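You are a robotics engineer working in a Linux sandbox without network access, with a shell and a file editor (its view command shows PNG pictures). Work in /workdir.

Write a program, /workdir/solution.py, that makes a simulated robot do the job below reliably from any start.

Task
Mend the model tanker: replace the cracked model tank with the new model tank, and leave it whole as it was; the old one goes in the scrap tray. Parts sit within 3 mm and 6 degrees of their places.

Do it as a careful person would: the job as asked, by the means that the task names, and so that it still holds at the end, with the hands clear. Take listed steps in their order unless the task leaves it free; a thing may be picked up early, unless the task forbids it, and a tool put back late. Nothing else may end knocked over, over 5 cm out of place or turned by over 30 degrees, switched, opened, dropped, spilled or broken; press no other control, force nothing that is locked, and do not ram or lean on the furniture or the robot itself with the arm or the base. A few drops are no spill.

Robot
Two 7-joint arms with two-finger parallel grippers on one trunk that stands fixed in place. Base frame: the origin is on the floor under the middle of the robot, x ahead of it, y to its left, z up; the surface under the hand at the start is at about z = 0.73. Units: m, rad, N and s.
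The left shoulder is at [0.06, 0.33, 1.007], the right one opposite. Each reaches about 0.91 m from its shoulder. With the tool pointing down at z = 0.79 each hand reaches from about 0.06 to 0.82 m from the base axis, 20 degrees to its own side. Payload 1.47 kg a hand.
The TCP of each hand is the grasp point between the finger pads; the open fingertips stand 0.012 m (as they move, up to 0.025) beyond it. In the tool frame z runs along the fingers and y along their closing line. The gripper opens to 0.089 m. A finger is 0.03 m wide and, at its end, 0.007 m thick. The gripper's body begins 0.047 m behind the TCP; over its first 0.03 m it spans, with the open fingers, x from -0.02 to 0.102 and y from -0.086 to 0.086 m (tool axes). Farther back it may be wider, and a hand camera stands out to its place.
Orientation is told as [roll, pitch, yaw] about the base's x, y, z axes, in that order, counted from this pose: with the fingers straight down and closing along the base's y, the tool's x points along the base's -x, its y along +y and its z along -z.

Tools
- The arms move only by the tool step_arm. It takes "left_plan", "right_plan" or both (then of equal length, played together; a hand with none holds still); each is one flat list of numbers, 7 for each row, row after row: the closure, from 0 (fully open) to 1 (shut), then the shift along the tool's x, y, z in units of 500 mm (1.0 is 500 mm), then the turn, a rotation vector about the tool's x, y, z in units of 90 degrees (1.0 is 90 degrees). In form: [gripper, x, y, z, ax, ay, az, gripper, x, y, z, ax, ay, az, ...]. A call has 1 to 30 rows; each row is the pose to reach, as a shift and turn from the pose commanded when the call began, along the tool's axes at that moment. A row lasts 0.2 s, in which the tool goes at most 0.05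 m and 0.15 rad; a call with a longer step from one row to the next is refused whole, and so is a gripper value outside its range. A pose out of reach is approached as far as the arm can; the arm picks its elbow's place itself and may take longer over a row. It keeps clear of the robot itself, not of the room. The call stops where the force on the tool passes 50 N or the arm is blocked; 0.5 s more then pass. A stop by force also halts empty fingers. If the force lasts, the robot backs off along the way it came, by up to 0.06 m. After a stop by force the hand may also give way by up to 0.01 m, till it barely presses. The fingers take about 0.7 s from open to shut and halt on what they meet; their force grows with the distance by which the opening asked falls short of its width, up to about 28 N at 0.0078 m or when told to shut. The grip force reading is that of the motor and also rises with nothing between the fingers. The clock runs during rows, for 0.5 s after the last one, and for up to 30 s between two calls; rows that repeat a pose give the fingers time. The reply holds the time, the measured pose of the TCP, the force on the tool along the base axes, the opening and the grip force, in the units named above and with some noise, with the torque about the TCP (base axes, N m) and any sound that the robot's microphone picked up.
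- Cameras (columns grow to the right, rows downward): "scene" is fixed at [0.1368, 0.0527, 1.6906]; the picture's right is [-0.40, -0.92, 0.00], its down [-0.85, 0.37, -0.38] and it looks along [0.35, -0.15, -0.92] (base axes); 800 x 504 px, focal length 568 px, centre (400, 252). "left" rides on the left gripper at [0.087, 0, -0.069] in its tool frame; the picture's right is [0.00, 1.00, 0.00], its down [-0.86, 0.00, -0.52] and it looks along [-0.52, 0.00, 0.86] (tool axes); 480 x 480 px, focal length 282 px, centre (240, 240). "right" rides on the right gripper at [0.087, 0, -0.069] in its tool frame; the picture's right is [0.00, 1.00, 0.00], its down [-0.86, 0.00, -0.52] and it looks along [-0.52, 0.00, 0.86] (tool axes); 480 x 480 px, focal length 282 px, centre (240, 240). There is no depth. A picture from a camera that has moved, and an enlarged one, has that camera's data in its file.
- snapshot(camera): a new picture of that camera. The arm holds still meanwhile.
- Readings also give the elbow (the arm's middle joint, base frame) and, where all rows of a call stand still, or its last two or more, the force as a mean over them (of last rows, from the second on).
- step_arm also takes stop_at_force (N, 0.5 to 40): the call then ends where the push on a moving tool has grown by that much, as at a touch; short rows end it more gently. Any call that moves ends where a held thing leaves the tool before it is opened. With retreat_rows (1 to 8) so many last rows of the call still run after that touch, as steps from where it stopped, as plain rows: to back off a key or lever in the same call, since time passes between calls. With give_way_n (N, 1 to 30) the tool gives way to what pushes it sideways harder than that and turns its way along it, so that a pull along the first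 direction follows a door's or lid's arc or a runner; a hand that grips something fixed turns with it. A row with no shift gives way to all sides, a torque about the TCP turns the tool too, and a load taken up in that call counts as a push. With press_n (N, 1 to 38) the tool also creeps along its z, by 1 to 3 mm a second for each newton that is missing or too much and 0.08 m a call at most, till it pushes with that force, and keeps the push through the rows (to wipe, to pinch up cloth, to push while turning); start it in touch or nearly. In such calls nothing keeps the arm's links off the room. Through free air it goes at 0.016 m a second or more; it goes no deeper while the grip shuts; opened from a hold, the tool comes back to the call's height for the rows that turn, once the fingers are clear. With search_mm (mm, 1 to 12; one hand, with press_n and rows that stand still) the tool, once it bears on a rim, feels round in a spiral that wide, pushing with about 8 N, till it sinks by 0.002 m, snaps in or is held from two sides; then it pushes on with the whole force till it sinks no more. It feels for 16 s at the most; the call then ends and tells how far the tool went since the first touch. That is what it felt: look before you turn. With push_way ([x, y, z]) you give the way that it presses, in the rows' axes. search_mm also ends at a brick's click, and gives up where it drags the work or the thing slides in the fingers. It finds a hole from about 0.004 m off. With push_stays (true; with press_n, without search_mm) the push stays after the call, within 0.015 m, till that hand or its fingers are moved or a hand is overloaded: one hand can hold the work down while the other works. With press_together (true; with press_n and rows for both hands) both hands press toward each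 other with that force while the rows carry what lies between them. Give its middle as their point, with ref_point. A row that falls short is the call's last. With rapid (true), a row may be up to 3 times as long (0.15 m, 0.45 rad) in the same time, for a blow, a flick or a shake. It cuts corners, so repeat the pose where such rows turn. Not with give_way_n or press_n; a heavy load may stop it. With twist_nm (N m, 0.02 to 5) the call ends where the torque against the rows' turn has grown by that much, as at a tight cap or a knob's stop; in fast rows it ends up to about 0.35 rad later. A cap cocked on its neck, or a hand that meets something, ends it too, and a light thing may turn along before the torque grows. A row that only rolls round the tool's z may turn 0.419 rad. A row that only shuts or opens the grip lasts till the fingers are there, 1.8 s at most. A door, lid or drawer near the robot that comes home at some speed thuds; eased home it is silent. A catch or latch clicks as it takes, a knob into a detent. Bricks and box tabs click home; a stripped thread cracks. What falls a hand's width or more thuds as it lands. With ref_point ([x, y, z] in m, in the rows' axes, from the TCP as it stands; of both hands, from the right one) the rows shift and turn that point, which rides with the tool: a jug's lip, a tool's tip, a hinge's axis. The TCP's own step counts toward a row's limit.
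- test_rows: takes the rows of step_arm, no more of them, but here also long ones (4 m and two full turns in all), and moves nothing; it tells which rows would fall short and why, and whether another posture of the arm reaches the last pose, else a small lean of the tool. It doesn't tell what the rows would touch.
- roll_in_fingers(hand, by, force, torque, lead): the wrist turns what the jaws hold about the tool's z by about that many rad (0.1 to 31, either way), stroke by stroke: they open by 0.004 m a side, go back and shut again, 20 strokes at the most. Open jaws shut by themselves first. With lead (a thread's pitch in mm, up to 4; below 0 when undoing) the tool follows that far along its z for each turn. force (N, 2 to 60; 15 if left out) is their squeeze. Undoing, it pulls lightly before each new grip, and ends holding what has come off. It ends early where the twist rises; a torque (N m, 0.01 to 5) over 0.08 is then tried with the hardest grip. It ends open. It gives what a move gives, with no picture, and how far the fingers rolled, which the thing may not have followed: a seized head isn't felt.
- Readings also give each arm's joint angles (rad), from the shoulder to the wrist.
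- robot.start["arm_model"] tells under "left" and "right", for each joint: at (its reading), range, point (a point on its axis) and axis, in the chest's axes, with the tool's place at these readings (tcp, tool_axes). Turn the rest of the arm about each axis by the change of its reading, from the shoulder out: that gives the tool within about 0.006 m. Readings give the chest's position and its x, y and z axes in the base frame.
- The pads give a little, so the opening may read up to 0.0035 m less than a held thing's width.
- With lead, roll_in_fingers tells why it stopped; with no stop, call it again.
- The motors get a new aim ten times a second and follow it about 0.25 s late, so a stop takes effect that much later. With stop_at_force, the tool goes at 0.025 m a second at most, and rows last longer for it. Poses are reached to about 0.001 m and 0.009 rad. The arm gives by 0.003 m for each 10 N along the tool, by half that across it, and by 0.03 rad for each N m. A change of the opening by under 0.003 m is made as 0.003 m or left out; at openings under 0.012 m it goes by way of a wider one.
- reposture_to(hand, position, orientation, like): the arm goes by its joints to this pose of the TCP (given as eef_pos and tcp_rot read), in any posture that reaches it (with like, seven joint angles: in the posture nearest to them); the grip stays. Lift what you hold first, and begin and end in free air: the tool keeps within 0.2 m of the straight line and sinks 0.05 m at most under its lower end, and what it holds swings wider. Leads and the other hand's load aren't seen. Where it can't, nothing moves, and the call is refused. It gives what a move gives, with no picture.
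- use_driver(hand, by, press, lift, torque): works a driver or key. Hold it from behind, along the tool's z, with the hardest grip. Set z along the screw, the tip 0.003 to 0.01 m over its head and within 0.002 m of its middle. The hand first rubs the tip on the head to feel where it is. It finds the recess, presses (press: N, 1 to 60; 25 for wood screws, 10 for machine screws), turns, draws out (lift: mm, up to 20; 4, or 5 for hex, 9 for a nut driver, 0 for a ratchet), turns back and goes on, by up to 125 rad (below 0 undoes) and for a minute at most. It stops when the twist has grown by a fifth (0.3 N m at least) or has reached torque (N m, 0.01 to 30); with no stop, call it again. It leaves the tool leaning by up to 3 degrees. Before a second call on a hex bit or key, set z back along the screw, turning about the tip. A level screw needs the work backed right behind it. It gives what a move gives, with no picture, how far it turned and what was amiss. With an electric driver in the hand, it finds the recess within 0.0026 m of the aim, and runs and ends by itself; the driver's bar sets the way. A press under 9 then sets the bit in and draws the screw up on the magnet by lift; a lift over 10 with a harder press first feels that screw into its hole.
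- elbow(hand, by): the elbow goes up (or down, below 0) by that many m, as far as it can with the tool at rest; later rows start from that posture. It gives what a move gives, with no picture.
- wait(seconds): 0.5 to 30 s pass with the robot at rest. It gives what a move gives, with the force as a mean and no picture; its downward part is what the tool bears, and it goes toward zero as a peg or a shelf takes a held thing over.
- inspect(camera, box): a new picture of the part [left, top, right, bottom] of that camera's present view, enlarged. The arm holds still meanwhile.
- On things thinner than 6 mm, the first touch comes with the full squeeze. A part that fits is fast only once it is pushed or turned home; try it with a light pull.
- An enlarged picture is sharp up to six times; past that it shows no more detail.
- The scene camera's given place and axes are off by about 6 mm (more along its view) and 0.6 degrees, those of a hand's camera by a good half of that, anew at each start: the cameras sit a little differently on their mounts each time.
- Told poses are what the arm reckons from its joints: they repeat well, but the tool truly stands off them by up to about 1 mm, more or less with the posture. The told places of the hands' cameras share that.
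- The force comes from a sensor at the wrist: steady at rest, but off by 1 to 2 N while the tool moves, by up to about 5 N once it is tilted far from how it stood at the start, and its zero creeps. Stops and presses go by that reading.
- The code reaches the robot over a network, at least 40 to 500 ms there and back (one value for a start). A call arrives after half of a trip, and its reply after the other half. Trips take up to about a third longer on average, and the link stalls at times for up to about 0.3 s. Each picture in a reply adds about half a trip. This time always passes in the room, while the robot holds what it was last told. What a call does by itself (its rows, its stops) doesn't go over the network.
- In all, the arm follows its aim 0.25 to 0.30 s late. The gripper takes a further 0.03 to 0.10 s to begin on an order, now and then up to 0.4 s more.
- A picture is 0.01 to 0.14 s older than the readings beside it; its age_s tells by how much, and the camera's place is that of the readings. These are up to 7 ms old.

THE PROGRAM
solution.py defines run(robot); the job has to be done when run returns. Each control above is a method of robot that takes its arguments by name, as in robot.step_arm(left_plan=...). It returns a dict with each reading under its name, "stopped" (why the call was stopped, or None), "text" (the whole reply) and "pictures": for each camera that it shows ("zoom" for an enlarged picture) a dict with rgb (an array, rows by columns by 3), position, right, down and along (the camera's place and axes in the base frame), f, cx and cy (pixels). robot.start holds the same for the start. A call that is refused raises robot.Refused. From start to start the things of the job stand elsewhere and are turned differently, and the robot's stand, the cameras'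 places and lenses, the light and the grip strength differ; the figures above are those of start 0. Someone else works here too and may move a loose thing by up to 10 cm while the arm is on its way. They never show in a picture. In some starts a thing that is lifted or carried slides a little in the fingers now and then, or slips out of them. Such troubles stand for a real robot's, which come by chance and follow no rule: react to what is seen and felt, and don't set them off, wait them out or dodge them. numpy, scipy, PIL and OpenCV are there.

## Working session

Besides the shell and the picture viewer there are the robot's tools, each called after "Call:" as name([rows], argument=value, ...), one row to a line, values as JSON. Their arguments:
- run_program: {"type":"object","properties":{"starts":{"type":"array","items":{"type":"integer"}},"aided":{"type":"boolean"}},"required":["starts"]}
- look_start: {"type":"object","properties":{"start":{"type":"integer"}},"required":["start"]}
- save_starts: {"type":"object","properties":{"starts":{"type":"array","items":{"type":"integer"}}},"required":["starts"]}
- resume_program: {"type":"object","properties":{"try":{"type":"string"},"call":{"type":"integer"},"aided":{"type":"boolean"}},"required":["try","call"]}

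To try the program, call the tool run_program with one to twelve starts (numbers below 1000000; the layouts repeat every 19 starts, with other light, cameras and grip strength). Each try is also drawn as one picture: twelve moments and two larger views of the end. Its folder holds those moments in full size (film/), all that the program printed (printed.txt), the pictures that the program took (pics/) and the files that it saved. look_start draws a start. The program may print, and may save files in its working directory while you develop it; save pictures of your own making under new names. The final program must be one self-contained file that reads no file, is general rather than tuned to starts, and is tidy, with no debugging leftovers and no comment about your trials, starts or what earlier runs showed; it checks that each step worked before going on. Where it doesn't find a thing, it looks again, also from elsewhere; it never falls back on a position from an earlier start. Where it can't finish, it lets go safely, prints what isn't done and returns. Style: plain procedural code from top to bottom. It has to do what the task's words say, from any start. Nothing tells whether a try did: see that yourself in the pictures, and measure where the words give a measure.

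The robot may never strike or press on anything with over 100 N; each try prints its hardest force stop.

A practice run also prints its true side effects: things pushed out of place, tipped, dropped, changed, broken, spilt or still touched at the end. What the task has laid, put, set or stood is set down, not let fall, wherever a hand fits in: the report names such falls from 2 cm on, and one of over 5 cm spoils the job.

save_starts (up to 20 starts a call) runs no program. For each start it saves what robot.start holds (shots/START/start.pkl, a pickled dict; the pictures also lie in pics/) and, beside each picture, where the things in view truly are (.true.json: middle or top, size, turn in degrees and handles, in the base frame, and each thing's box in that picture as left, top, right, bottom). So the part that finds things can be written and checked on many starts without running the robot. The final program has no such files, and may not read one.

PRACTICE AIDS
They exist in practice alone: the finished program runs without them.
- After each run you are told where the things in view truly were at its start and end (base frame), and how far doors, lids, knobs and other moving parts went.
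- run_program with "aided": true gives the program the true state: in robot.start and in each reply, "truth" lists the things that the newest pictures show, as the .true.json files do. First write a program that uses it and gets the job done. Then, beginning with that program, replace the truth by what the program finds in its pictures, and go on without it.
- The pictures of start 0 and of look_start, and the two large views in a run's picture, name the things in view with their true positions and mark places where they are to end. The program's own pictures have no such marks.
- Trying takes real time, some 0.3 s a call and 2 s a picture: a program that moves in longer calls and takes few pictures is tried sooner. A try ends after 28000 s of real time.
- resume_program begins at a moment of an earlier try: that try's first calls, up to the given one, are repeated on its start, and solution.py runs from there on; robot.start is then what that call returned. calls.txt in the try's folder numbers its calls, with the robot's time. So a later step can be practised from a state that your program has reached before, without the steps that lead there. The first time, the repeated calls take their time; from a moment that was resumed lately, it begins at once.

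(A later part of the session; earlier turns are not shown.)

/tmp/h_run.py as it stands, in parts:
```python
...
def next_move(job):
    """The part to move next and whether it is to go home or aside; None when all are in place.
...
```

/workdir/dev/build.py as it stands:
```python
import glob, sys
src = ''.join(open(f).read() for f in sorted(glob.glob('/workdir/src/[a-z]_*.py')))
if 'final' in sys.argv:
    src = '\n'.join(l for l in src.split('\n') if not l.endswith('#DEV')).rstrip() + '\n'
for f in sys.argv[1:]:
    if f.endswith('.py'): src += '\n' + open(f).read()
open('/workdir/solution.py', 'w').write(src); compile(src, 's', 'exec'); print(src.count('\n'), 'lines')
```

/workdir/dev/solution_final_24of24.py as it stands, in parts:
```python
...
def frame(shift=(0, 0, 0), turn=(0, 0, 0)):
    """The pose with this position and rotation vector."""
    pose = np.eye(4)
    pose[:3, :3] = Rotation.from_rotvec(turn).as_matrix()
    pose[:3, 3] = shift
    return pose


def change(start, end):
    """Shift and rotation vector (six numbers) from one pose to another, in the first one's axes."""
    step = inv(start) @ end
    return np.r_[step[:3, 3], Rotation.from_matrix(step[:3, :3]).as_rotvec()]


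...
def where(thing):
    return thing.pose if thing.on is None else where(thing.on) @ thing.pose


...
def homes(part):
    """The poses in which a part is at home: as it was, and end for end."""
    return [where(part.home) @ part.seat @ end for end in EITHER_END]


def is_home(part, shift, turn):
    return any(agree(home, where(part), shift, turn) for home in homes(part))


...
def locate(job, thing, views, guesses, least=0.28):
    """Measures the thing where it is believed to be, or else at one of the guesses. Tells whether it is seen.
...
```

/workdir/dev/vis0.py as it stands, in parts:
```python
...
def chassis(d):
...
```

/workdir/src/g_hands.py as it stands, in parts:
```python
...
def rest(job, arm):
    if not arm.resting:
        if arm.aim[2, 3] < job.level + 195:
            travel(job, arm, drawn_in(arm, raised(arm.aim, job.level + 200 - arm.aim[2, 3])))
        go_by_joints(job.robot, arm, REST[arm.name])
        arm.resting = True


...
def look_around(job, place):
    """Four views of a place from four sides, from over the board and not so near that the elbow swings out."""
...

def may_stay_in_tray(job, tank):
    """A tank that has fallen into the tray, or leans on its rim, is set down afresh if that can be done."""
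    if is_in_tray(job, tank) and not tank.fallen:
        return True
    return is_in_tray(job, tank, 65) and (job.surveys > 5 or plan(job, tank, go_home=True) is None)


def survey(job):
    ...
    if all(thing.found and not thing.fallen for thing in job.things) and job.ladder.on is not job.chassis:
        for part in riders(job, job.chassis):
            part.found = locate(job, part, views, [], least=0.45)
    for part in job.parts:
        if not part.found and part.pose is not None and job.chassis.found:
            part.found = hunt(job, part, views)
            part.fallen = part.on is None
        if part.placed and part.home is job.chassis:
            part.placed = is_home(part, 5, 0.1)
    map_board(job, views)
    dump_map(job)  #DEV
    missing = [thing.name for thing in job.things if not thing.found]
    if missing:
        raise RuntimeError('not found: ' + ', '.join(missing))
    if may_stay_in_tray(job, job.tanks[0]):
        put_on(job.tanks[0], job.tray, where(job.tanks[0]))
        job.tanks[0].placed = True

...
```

```bash
cd /workdir && grep -E "locate (chassis|ladder)|====|placed|board" runs/047_start121/log.txt | awk '$1>525' | cut -c1-150; python - <<'E'
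s=open('src/g_hands.py').read()
old="""            part.placed = is_home(part, 5, 0.1)
"""
new="""            part.placed = is_still_home(job, part)
"""
assert s.count(old)==1
s=s.replace(old,new)
old="""def may_stay_in_tray(job, tank):
"""
new='''def is_still_home(job, part):
    """Whether a part sits where it was put on the chassis. What seems amiss from afar is looked at from nearby."""
    if is_home(part, 5, 0.1):
        return True
    views = look_around(job, where(part)[:2, 3])
    rest(job, views[0].arm)
    return all(locate(job, thing, views, []) for thing in (job.chassis, part)) and is_home(part, 5, 0.1)


'''+old
assert s.count(old)==1
open('src/g_hands.py','w').write(s.replace(old,new))
E
cat > dev/o_doubt.py <<'E'
_is_still_home = is_still_home
def is_still_home(job, part):
    if part is job.ladder and next_move(job) is None:
        part.pose = part.pose @ frame((10 * DEV.rng.choice([-1, 1]), 0, 0))
        log('DOUBT')
    ok = _is_still_home(job, part)
    log('still home', part.name, ok, deg(min((change(h, where(part)) for h in homes(part)), key=norm)))
    return ok
E
python dev/build.py dev/o_doubt.py
```

```text
 527.9 locate chassis 0.72 [669.3 -69.3 739.7 -91.1   0.1] ERR [-0.3  1.7  1.1] yaw -0.1 tilt 0
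 527.9 locate ladder 0.87 [669.8 -69.2 837.9 -91.1   0. ] ERR [-0.2  0.8  0.8] yaw -0.1 tilt 0
 527.9 placed ladder [-0.27  0.5   0.2   0.01 -0.08  0.  ]
 545.0 board 0.72 [640. -86.] 3.0
 545.0 locate chassis 0.61 [669.5 -73.  739.4 -91.2   0. ] ERR [-0.2 -2.   0.8] yaw -0.2 tilt 0
 545.0 locate ladder 0.76 [669.2 -80.3 840.9 -91.2   0.3] ERR [ -0.8 -10.3   3.8] yaw -0.2 tilt 0
 545.0 board 0.72 [640. -86.] 3.0
 545.0 ==== ladder True
 555.6 locate chassis 0.66 [669.5 -69.9 738.8 -91.2   0.1] ERR [-0.2  1.   0.3] yaw -0.2 tilt 0
 555.6 locate ladder 0.88 [669.9 -69.1 838.1 -91.2   0.4] ERR [-0.1  0.9  1. ] yaw -0.2 tilt 0
 558.7 locate chassis 0.70 [669.4 -69.3 739.5 -91.2   0.1] ERR [-0.3  1.6  1. ] yaw -0.2 tilt 0
 558.7 locate ladder 0.90 [669.8 -68.8 838.4 -91.1   0.4] ERR [-0.2  1.2  1.3] yaw -0.1 tilt 0
 574.7 locate chassis 0.79 [669.3 -69.4 739.8 -91.1   0.1] ERR [-0.4  1.5  1.3] yaw -0.1 tilt 0
 583.4 locate chassis 0.74 [669.6 -69.5 739.5 -91.1   0.1] ERR [-0.1  1.4  1. ] yaw -0.1 tilt 0
 599.5 locate chassis 0.69 [669.6 -69.5 739.8 -91.1   0.1] ERR [-0.1  1.4  1.2] yaw -0.1 tilt 0
 599.5 locate ladder 0.89 [670.  -69.9 837.6 -91.3   0.3] ERR [-0.   1.2  0.5] yaw -0.3 tilt 0
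 599.5 placed ladder [ 0.17  0.44 -0.16 -0.09 -0.36 -0.12]
 617.4 board 0.72 [640. -86.] 3.0
 617.4 locate chassis 0.53 [670.  -72.8 739.  -91.1   0. ] ERR [ 0.3 -1.8  0.4] yaw -0.1 tilt 0
 617.4 locate ladder 0.76 [672.3 -65.  833.1 -91.1   0.6] ERR [ 2.2  5.9 -4. ] yaw -0.1 tilt 0
 617.4 board 0.72 [640. -86.] 3.0
 617.4 ==== ladder True
 628.9 locate chassis 0.63 [669.3 -69.4 740.  -91.1   0.1] ERR [-0.4  1.6  1.4] yaw -0.1 tilt 0
 628.9 locate ladder 0.85 [669.7 -69.4 838.1 -91.3   0.2] ERR [-0.3  1.6  1. ] yaw -0.3 tilt 0
 633.4 locate chassis 0.70 [669.4 -69.4 739.4 -91.1   0.1] ERR [-0.3  1.5  0.8] yaw -0.1 tilt 0
 633.4 locate ladder 0.90 [669.8 -69.4 837.9 -91.3   0.2] ERR [-0.2  1.6  0.8] yaw -0.3 tilt 0
 649.9 locate chassis 0.75 [669.4 -69.3 739.6 -91.1   0.1] ERR [-0.3  1.6  1. ] yaw -0.1 tilt 0
 658.9 locate chassis 0.73 [669.4 -69.5 739.4 -91.1   0.1] ERR [-0.2  1.4  0.9] yaw -0.1 tilt 0
 674.1 locate chassis 0.69 [669.5 -69.4 739.6 -91.2   0.1] ERR [-0.2  1.6  1.1] yaw -0.2 tilt 0
 674.1 locate ladder 0.86 [669.4 -69.1 837.9 -91.2   0.1] ERR [-0.6  0.9  0.8] yaw -0.2 tilt 0
 674.1 placed ladder [-0.44  0.02  0.29 -0.    0.02  0.  ]
1836 lines
```

Call:
run_program(starts=[121,100,107,114,103,120], aided=true)

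```text
start 121: the program ran to its end; ended at 690 s after 322 calls; force stops 0; side effects: none; picture: runs/048_start121/film.png
truly, at the start (base frame, m): model tanker chassis middle [0.671, -0.053, 0.79], turned -91.0 degrees; new model tank middle [0.698, 0.194, 0.765], turned -16.0 degrees; tanker ladder middle [0.67, -0.071, 0.842], turned -91.0 degrees; model tank strap middle [0.671, -0.035, 0.814], turned -91.0 degrees; model tank strap middle [0.669, -0.107, 0.814], turned -91.0 degrees; cracked model tank middle [0.67, -0.071, 0.81], turned -91.0 degrees; scrap tin top [0.641, -0.348, 0.743], turned -88.0 degrees; scrap tray middle [0.641, -0.348, 0.751], turned -88.0 degrees; tanker project board middle [0.64, -0.087, 0.739], turned -88.0 degrees
truly, at the end (base frame, m): model tanker chassis middle [0.671, -0.053, 0.79], turned -91.0 degrees; new model tank middle [0.671, -0.071, 0.81], turned -91.0 degrees; tanker ladder middle [0.671, -0.07, 0.842], turned -91.0 degrees; model tank strap middle [0.671, -0.035, 0.814], turned 89.0 degrees; model tank strap middle [0.67, -0.107, 0.814], turned -91.0 degrees; cracked model tank middle [0.643, -0.345, 0.769], turned 92.0 degrees; scrap tin top [0.641, -0.348, 0.743], turned -88.0 degrees; scrap tray middle [0.641, -0.348, 0.751], turned -88.0 degrees; tanker project board middle [0.64, -0.087, 0.739], turned -88.0 degrees
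Trouble: the front strap slipped out of the fingers
The tanker is mended.

start 100: the program ran to its end; ended at 454 s after 237 calls; force stops 0; side effects: none; picture: runs/048_start100/film.png
truly, at the start (base frame, m): model tanker chassis middle [0.477, 0.151, 0.79], turned -92.0 degrees; new model tank middle [0.58, -0.039, 0.765], turned 164.0 degrees; tanker ladder middle [0.476, 0.133, 0.842], turned -92.0 degrees; model tank strap middle [0.478, 0.169, 0.814], turned -92.0 degrees; model tank strap middle [0.475, 0.097, 0.814], turned -92.0 degrees; cracked model tank middle [0.476, 0.133, 0.81], turned -92.0 degrees; scrap tin top [0.535, -0.249, 0.743], turned -92.0 degrees; tanker project board middle [0.555, 0.011, 0.739], turned -92.0 degrees; scrap tray middle [0.535, -0.249, 0.751], turned -92.0 degrees
truly, at the end (base frame, m): model tanker chassis middle [0.477, 0.151, 0.79], turned -92.0 degrees; new model tank middle [0.477, 0.133, 0.81], turned -92.0 degrees; tanker ladder middle [0.477, 0.133, 0.842], turned -92.0 degrees; model tank strap middle [0.478, 0.169, 0.814], turned -92.0 degrees; model tank strap middle [0.475, 0.097, 0.814], turned -92.0 degrees; cracked model tank middle [0.534, -0.248, 0.769], turned 87.0 degrees; scrap tin top [0.535, -0.249, 0.743], turned -92.0 degrees; scrap tray middle [0.535, -0.249, 0.751], turned -92.0 degrees
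The tanker is mended.

start 107: the program ran to its end; ended at 531 s after 282 calls; force stops 0; side effects: none; picture: runs/048_start107/film.png
truly, at the start (base frame, m): model tanker chassis middle [0.714, -0.144, 0.79], turned -86.0 degrees; new model tank middle [0.741, 0.169, 0.766], turned -15.0 degrees; tanker ladder middle [0.716, -0.162, 0.842], turned -86.0 degrees; model tank strap middle [0.713, -0.126, 0.814], turned -86.0 degrees; model tank strap middle [0.719, -0.198, 0.814], turned -86.0 degrees; cracked model tank middle [0.716, -0.162, 0.81], turned -86.0 degrees; scrap tin top [0.692, -0.384, 0.743], turned -90.0 degrees; scrap tray middle [0.692, -0.384, 0.751], turned -90.0 degrees; tanker project board middle [0.702, -0.124, 0.739], turned -90.0 degrees
truly, at the end (base frame, m): model tanker chassis middle [0.714, -0.144, 0.79], turned -86.0 degrees; new model tank middle [0.716, -0.161, 0.81], turned 94.0 degrees; tanker ladder middle [0.715, -0.162, 0.842], turned -86.0 degrees; model tank strap middle [0.713, -0.126, 0.814], turned -86.0 degrees; model tank strap middle [0.718, -0.198, 0.814], turned -86.0 degrees; cracked model tank middle [0.689, -0.381, 0.769], turned -90.0 degrees; scrap tin top [0.692, -0.384, 0.743], turned -90.0 degrees; scrap tray middle [0.692, -0.384, 0.751], turned -90.0 degrees; tanker project board middle [0.703, -0.124, 0.739], turned -90.0 degrees
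Trouble: the fingers did not close on the ladder
The tanker is mended.

start 114: the program ran to its end; ended at 411 s after 231 calls; force stops 0; side effects: none; picture: runs/048_start114/film.png
truly, at the start (base frame, m): model tanker chassis middle [0.42, 0.02, 0.79], turned -87.0 degrees; new model tank middle [0.499, 0.227, 0.765], turned -35.0 degrees; tanker ladder middle [0.421, 0.002, 0.842], turned -87.0 degrees; model tank strap middle [0.419, 0.038, 0.814], turned -87.0 degrees; model tank strap middle [0.423, -0.034, 0.814], turned -87.0 degrees; cracked model tank middle [0.421, 0.002, 0.81], turned -87.0 degrees; scrap tin top [0.486, -0.278, 0.743], turned -91.0 degrees; scrap tray middle [0.486, -0.278, 0.751], turned -91.0 degrees; tanker project board middle [0.501, -0.019, 0.739], turned -91.0 degrees
truly, at the end (base frame, m): model tanker chassis middle [0.418, 0.019, 0.79], turned -88.0 degrees; new model tank middle [0.419, 0.001, 0.81], turned -88.0 degrees; tanker ladder middle [0.419, 0.001, 0.842], turned -87.0 degrees; model tank strap middle [0.417, 0.037, 0.814], turned -88.0 degrees; model tank strap middle [0.42, -0.035, 0.814], turned -88.0 degrees; cracked model tank middle [0.483, -0.28, 0.769], turned -91.0 degrees; scrap tin top [0.486, -0.278, 0.743], turned -91.0 degrees; scrap tray middle [0.486, -0.278, 0.751], turned -91.0 degrees; tanker project board middle [0.501, -0.019, 0.739], turned -91.0 degrees
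The tanker is mended.

start 103: the program ran to its end; ended at 436 s after 210 calls; force stops 0; side effects: none; picture: runs/048_start103/film.png
truly, at the start (base frame, m): model tanker chassis middle [0.526, -0.15, 0.79], turned -102.0 degrees; new model tank middle [0.578, 0.125, 0.765], turned -148.0 degrees; tanker ladder middle [0.522, -0.168, 0.842], turned -102.0 degrees; model tank strap middle [0.53, -0.133, 0.814], turned -102.0 degrees; model tank strap middle [0.514, -0.203, 0.814], turned -102.0 degrees; cracked model tank middle [0.522, -0.168, 0.81], turned -102.0 degrees; scrap tin top [0.563, -0.402, 0.743], turned -87.0 degrees; tanker project board middle [0.559, -0.142, 0.739], turned -87.0 degrees; scrap tray middle [0.563, -0.402, 0.751], turned -87.0 degrees
truly, at the end (base frame, m): model tanker chassis middle [0.525, -0.15, 0.79], turned -103.0 degrees; new model tank middle [0.521, -0.168, 0.81], turned 77.0 degrees; tanker ladder middle [0.521, -0.167, 0.842], turned -102.0 degrees; model tank strap middle [0.529, -0.133, 0.814], turned -103.0 degrees; model tank strap middle [0.513, -0.203, 0.814], turned -103.0 degrees; cracked model tank middle [0.565, -0.401, 0.769], turned 93.0 degrees; scrap tin top [0.563, -0.402, 0.743], turned -87.0 degrees; scrap tray middle [0.563, -0.402, 0.751], turned -87.0 degrees; tanker project board middle [0.559, -0.142, 0.739], turned -87.0 degrees
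The tanker is mended.

start 120: the program ran to its end; ended at 916 s after 447 calls; force stops 0; side effects: none; picture: runs/048_start120/film.png
truly, at the start (base frame, m): model tanker chassis middle [0.694, 0.0, 0.79], turned -108.0 degrees; new model tank middle [0.722, 0.217, 0.766], turned -19.0 degrees; tanker ladder middle [0.688, -0.017, 0.842], turned -108.0 degrees; model tank strap middle [0.7, 0.017, 0.814], turned -108.0 degrees; model tank strap middle [0.677, -0.051, 0.814], turned -108.0 degrees; cracked model tank middle [0.688, -0.017, 0.81], turned -108.0 degrees; scrap tin top [0.638, -0.252, 0.743], turned -89.0 degrees; scrap tray middle [0.638, -0.252, 0.751], turned -89.0 degrees; tanker project board middle [0.644, 0.008, 0.739], turned -89.0 degrees
truly, at the end (base frame, m): model tanker chassis middle [0.695, 0.0, 0.79], turned -108.0 degrees; new model tank middle [0.69, -0.017, 0.81], turned -107.0 degrees; tanker ladder middle [0.69, -0.017, 0.842], turned -108.0 degrees; model tank strap middle [0.701, 0.017, 0.814], turned -108.0 degrees; model tank strap middle [0.679, -0.052, 0.814], turned -108.0 degrees; cracked model tank middle [0.638, -0.252, 0.769], turned -89.0 degrees; scrap tin top [0.638, -0.252, 0.743], turned -89.0 degrees; scrap tray middle [0.638, -0.252, 0.751], turned -89.0 degrees
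Trouble: the front strap does not go into its seat
Trouble: the front strap met something above its seat
Trouble: the front strap met something above its seat
Trouble: the fingers did not close on the ladder
The tanker is mended.
```

```bash
cd /workdir && dev/sum.sh 048; for d in runs/048*; do echo == $d; grep -A16 DOUBT $d/log.txt | grep -E "locate|DOUBT|still" | cut -c1-150; grep "still home ladder" $d/log.txt; done
```

```text
== 048_start100

 19.0 ladder False L.0 p9:0.1 L.0 st-1.2 pk 
 63.5 rear strap False R.0 <pop> p4.5:0.2 p9:0.1 R.0 st-0.3 pk 
 99.5 front strap False L.0 p4.5:-5.8 BR <pop> p6:0.0 p10:0.1 p14:0.2 L.0 st-0.8 pk 
 161.5 cracked tank True R.0 p9:0.0 R.0 st0.5 OK 0.1 2.0 -1.2 
 199.3 new tank True R.0 p9:0.0 R.0 d-0.4 OK 0.6 0.4 -1.3 
 238.9 front strap True L.0 p9:0.2 L.0 d-0.2 <snap> P28.0 OK 0.1 0.1 -0.7 
 300.0 rear strap True L.0 p9:0.4 L.0 d0.6 <snap> P21.8 OK 0.2 0.3 0.3 
 370.2 ladder True L.0 p9:0.4 L.0 d1.0 OK 0.1 0.5 0.6 END
== 048_start103

 19.8 ladder False R.0 p9:0.2 R.0 st-0.6 pk 
 64.5 rear strap False R.0 <pop> p4.5:-0.2 p9:0.1 R.0 st-1.0 pk 
 96.8 front strap False R.3 <pop> p4.5:0.5 p9:0.4 R.3 st-0.1 pk 
 135.9 cracked tank True R.0 p9:-0.1 R.0 st-1.3 OK -1.2 -2.5 0.2 
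 170.4 new tank True R.2 p9:0.2 R.2 d-0.1 OK 0.3 -0.3 -0.1 
 216.4 front strap True R.0 p9:0.1 R.0 d-0.0 <snap> P20.5 OK 0.4 0.2 -0.2 
 279.7 rear strap True R.0 p9:0.4 R.0 d-0.0 <snap> P30.2 OK 0.2 0.0 -0.3 
 342.7 ladder True R.0 p9:0.2 R.0 d0.8 OK -0.1 -0.2 0.2 END
== 048_start107

 16.2 ladder False R.0 p9:0.1 R.0 st-2.1 pk 
 50.9 rear strap False R.0 <pop> p4.5:0.1 p9:-0.4 R.0 st-1.3 pk 
 82.0 front strap False R.3 <pop> p4.5:-0.1 p9:-0.1 R.3 st-0.4 pk 
 110.5 cracked tank True R.0 p9:-0.4 R.0 st-1.3 OK -0.1 -2.5 -1.2 
 136.8 new tank True L.2 p9:-0.7 HOLD[2.4, -0.1, 2.1, 0.1, -0.3, -0.1] L.2 st1.3 pk 
 168.7 new tank True R.3 p9:-0.6 R.3 d-0.4 OK 0.2 0.1 -0.9 
 211.1 front strap True R.0 p9:0.0 R.0 d5.9 d6.4 d1.1 <snap> P16.0 OK -0.1 -0.0 0.6 
 288.6 rear strap True R.0 p9:-0.4 R.0 d0.9 <snap> P18.5 OK 0.2 -0.1 0.5 
 344.0 ladder True R.0 !! the fingers did not close on the ladder {chassis s0.39} 
 436.4 ladder True R.0 p9:-0.2 R.0 d-0.2 OK -0.4 0.1 0.8 {chassis s0.43} END
== 048_start114

 17.5 ladder False L.0 p9:-0.4 L.0 st-1.2 pk 
 57.2 rear strap False R.0 <pop> <snap> p4.5:-5.5 BR p6:-12.0 p10:-16.3 <pop> p14:0.1 R.0 HOLD[0.3, 0.0, -4.6, 0.0, -0.1, 0.0] st-1.0 pk 
 118.5 front strap False L.0 <pop> p4.5:-0.5 p9:-0.5 L.0 st-0.2 pk 
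 148.7 cracked tank True R.0 p9:-0.5 R.0 st-1.1 OK -0.7 -1.8 -1.2 
 180.2 new tank True L.0 p9:-0.7 HOLD[-0.5, -0.1, 5.8, 0.0, 0.1, -0.0] L.0 d-0.0 OK 0.4 -0.5 0.1 
 219.3 front strap True L.0 p9:-0.3 L.0 d0.3 <snap> P16.6 OK 0.1 0.1 -0.1 
 272.4 rear strap True R.0 p9:0.1 R.0 HOLD[0.6, 0.0, -5.5, -0.0, -0.9, -0.0] d0.3 <snap> P12.6 OK -0.5 0.1 -0.1 
 326.6 ladder True R.0 p9:0.1 R.0 d-0.1 OK -0.6 0.3 0.5 {chassis s0.45} END
== 048_start120
{chassis s0.48} 
 18.0 ladder False R.2 p9:-0.4 R.1 st-1.1 pk 
 56.4 rear strap False R.2 <pop> p4.5:-0.4 p9:0.0 R.1 st-0.6 {rear s0.48} pk 
 95.2 front strap False R.3 <pop> p4.5:-0.4 p9:-0.4 R.3 st-0.5 pk 
 135.8 cracked tank True R.2 p9:-0.8 R.2 st0.6 OK -0.6 0.5 0.3 
 163.3 new tank True L.5 p9:-0.8 L.6 d0.6 OK 1.0 -0.4 0.2 
 206.1 front strap True R.2 p9:-0.1 R.1 d7.6 d7.2 {chassis s0.49} d6.5 d6.8 d6.7 d6.5 d6.2 {chassis s0.24} d6.3 {chassis s0.18} d6.4 !! the front strap does not go into its seat R.1 st-0.9 pk {chassis s0.37} 
 399.1 front strap True R.2 p9:0.4 R.2 !! the front strap met something above its seat R.2 st-0.5 pk {chassis s0.36} {new s0.47} 
 463.9 front strap True R.2 {front s0.45} p9:0.1 R.2 !! the front strap met something above its seat R.1 st-0.5 pk {chassis s0.46} {new s0.41} 
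 555.0 new tank True R.3 p9:-0.3 R.3 d-0.5 OK 0.1 -0.2 -1.8 
 601.9 front strap True R.2 p9:0.2 R.1 d0.1 <snap> P16.7 OK 1.4 -0.3 0.2 
 665.0 rear strap True R.2 {rear s0.41} p9:0.1 R.2 d0.5 <snap> P24.4 OK -0.1 -0.1 0.1 
 725.2 ladder True R.2 !! the fingers did not close on the ladder {chassis s0.43} 
 816.3 ladder True R.2 p9:-0.2 R.2 d-0.1 OK -0.5 -0.4 0.5 {chassis s0.47} END
== 048_start121

 20.6 ladder False R.1 R.0 p9:-0.2 R.0 st-0.1 pk 
 68.2 rear strap False R.0 <pop> p4.5:-0.2 p9:-0.3 R.0 HOLD[0.5, -0.0, -5.8, -0.1, -0.2, -0.0] st-0.4 pk 
 105.3 front strap False L.2 p4.5:-6.2 BR p6:-8.2 <pop> p10:-0.5 p14:-0.3 L.1 st-0.5 pk 
 176.2 cracked tank True R.0 p9:-0.4 R.0 st0.5 OK 0.2 -1.8 -0.8 
 217.8 new tank True L.3 p9:-0.7 L.3 d-0.2 OK 0.2 -0.2 -0.0 
 264.5 front strap True R.2 p9:0.0 !! the front strap slipped out of the fingers {chassis s0.47} 
 333.8 front strap True L.6 {front s0.47} p9:0.6 L.5 st0.2 pk 
 385.2 front strap True R.2 p9:-0.1 R.1 d6.3 d6.3 d6.9 d7.0 d1.0 <snap> P20.9 OK 0.5 -0.1 0.8 
 511.7 rear strap True R.0 p9:0.2 R.0 d1.2 <snap> P15.3 OK 0.7 -0.1 0.9 
 576.1 ladder True R.0w28c10 R.0 p9:-0.1 R.0 d0.1 OK -0.7 0.5 0.3 END
== runs/048_start100
 426.5 DOUBT
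 453.4 locate chassis 0.64 [476.7 133.6 738.1 -91.8   0.2] ERR [ 0.2  0.7 -0.6] yaw 0.2 tilt 0
 453.4 still home ladder True [ 0.93  0.64 -0.33 -0.18  0.04  0.11]
== runs/048_start103
 404.8 DOUBT
 436.1 locate chassis 0.59 [ 520.9 -167.3  738.6 -102.7    0.1] ERR [-0.   0.3 -0. ] yaw 0.3 tilt 0
 436.1 still home ladder True [-0.31 -0.19 -0.18 -0.08  0.15  0.41]
== runs/048_start107
 502.1 DOUBT
 531.2 locate chassis 0.60 [ 714.8 -162.6  737.6  -85.8    0.2] ERR [-0.3 -0.5 -1. ] yaw 0.2 tilt 0
 531.2 still home ladder True [ 0.24  0.11 -0.38  0.15  0.03  0.11]
== runs/048_start114
 383.2 DOUBT
 410.7 locate chassis 0.61 [418.9   0.6 738.5 -87.4   0. ] ERR [ 0.1 -0.3 -0.1] yaw 0.6 tilt 0
 410.7 still home ladder True [-0.41  0.34 -0.05  0.47  0.17  0.22]
== runs/048_start120
 886.3 DOUBT
 915.9 locate chassis 0.57 [ 690.6  -17.3  738.5 -107.7    0. ] ERR [ 1.1 -0.1 -0.1] yaw 0.3 tilt 0
 915.9 still home ladder True [-0.31 -0.26  0.22 -0.07  0.26 -0.06]
== runs/048_start121
 655.5 DOUBT
 690.3 locate chassis 0.61 [670.1 -69.7 738.8 -91.3   0. ] ERR [-0.5  1.3  0.2] yaw -0.3 tilt 0
 690.3 still home ladder True [-0.55  0.59 -0.14 -0.09  0.2   0.16]
```

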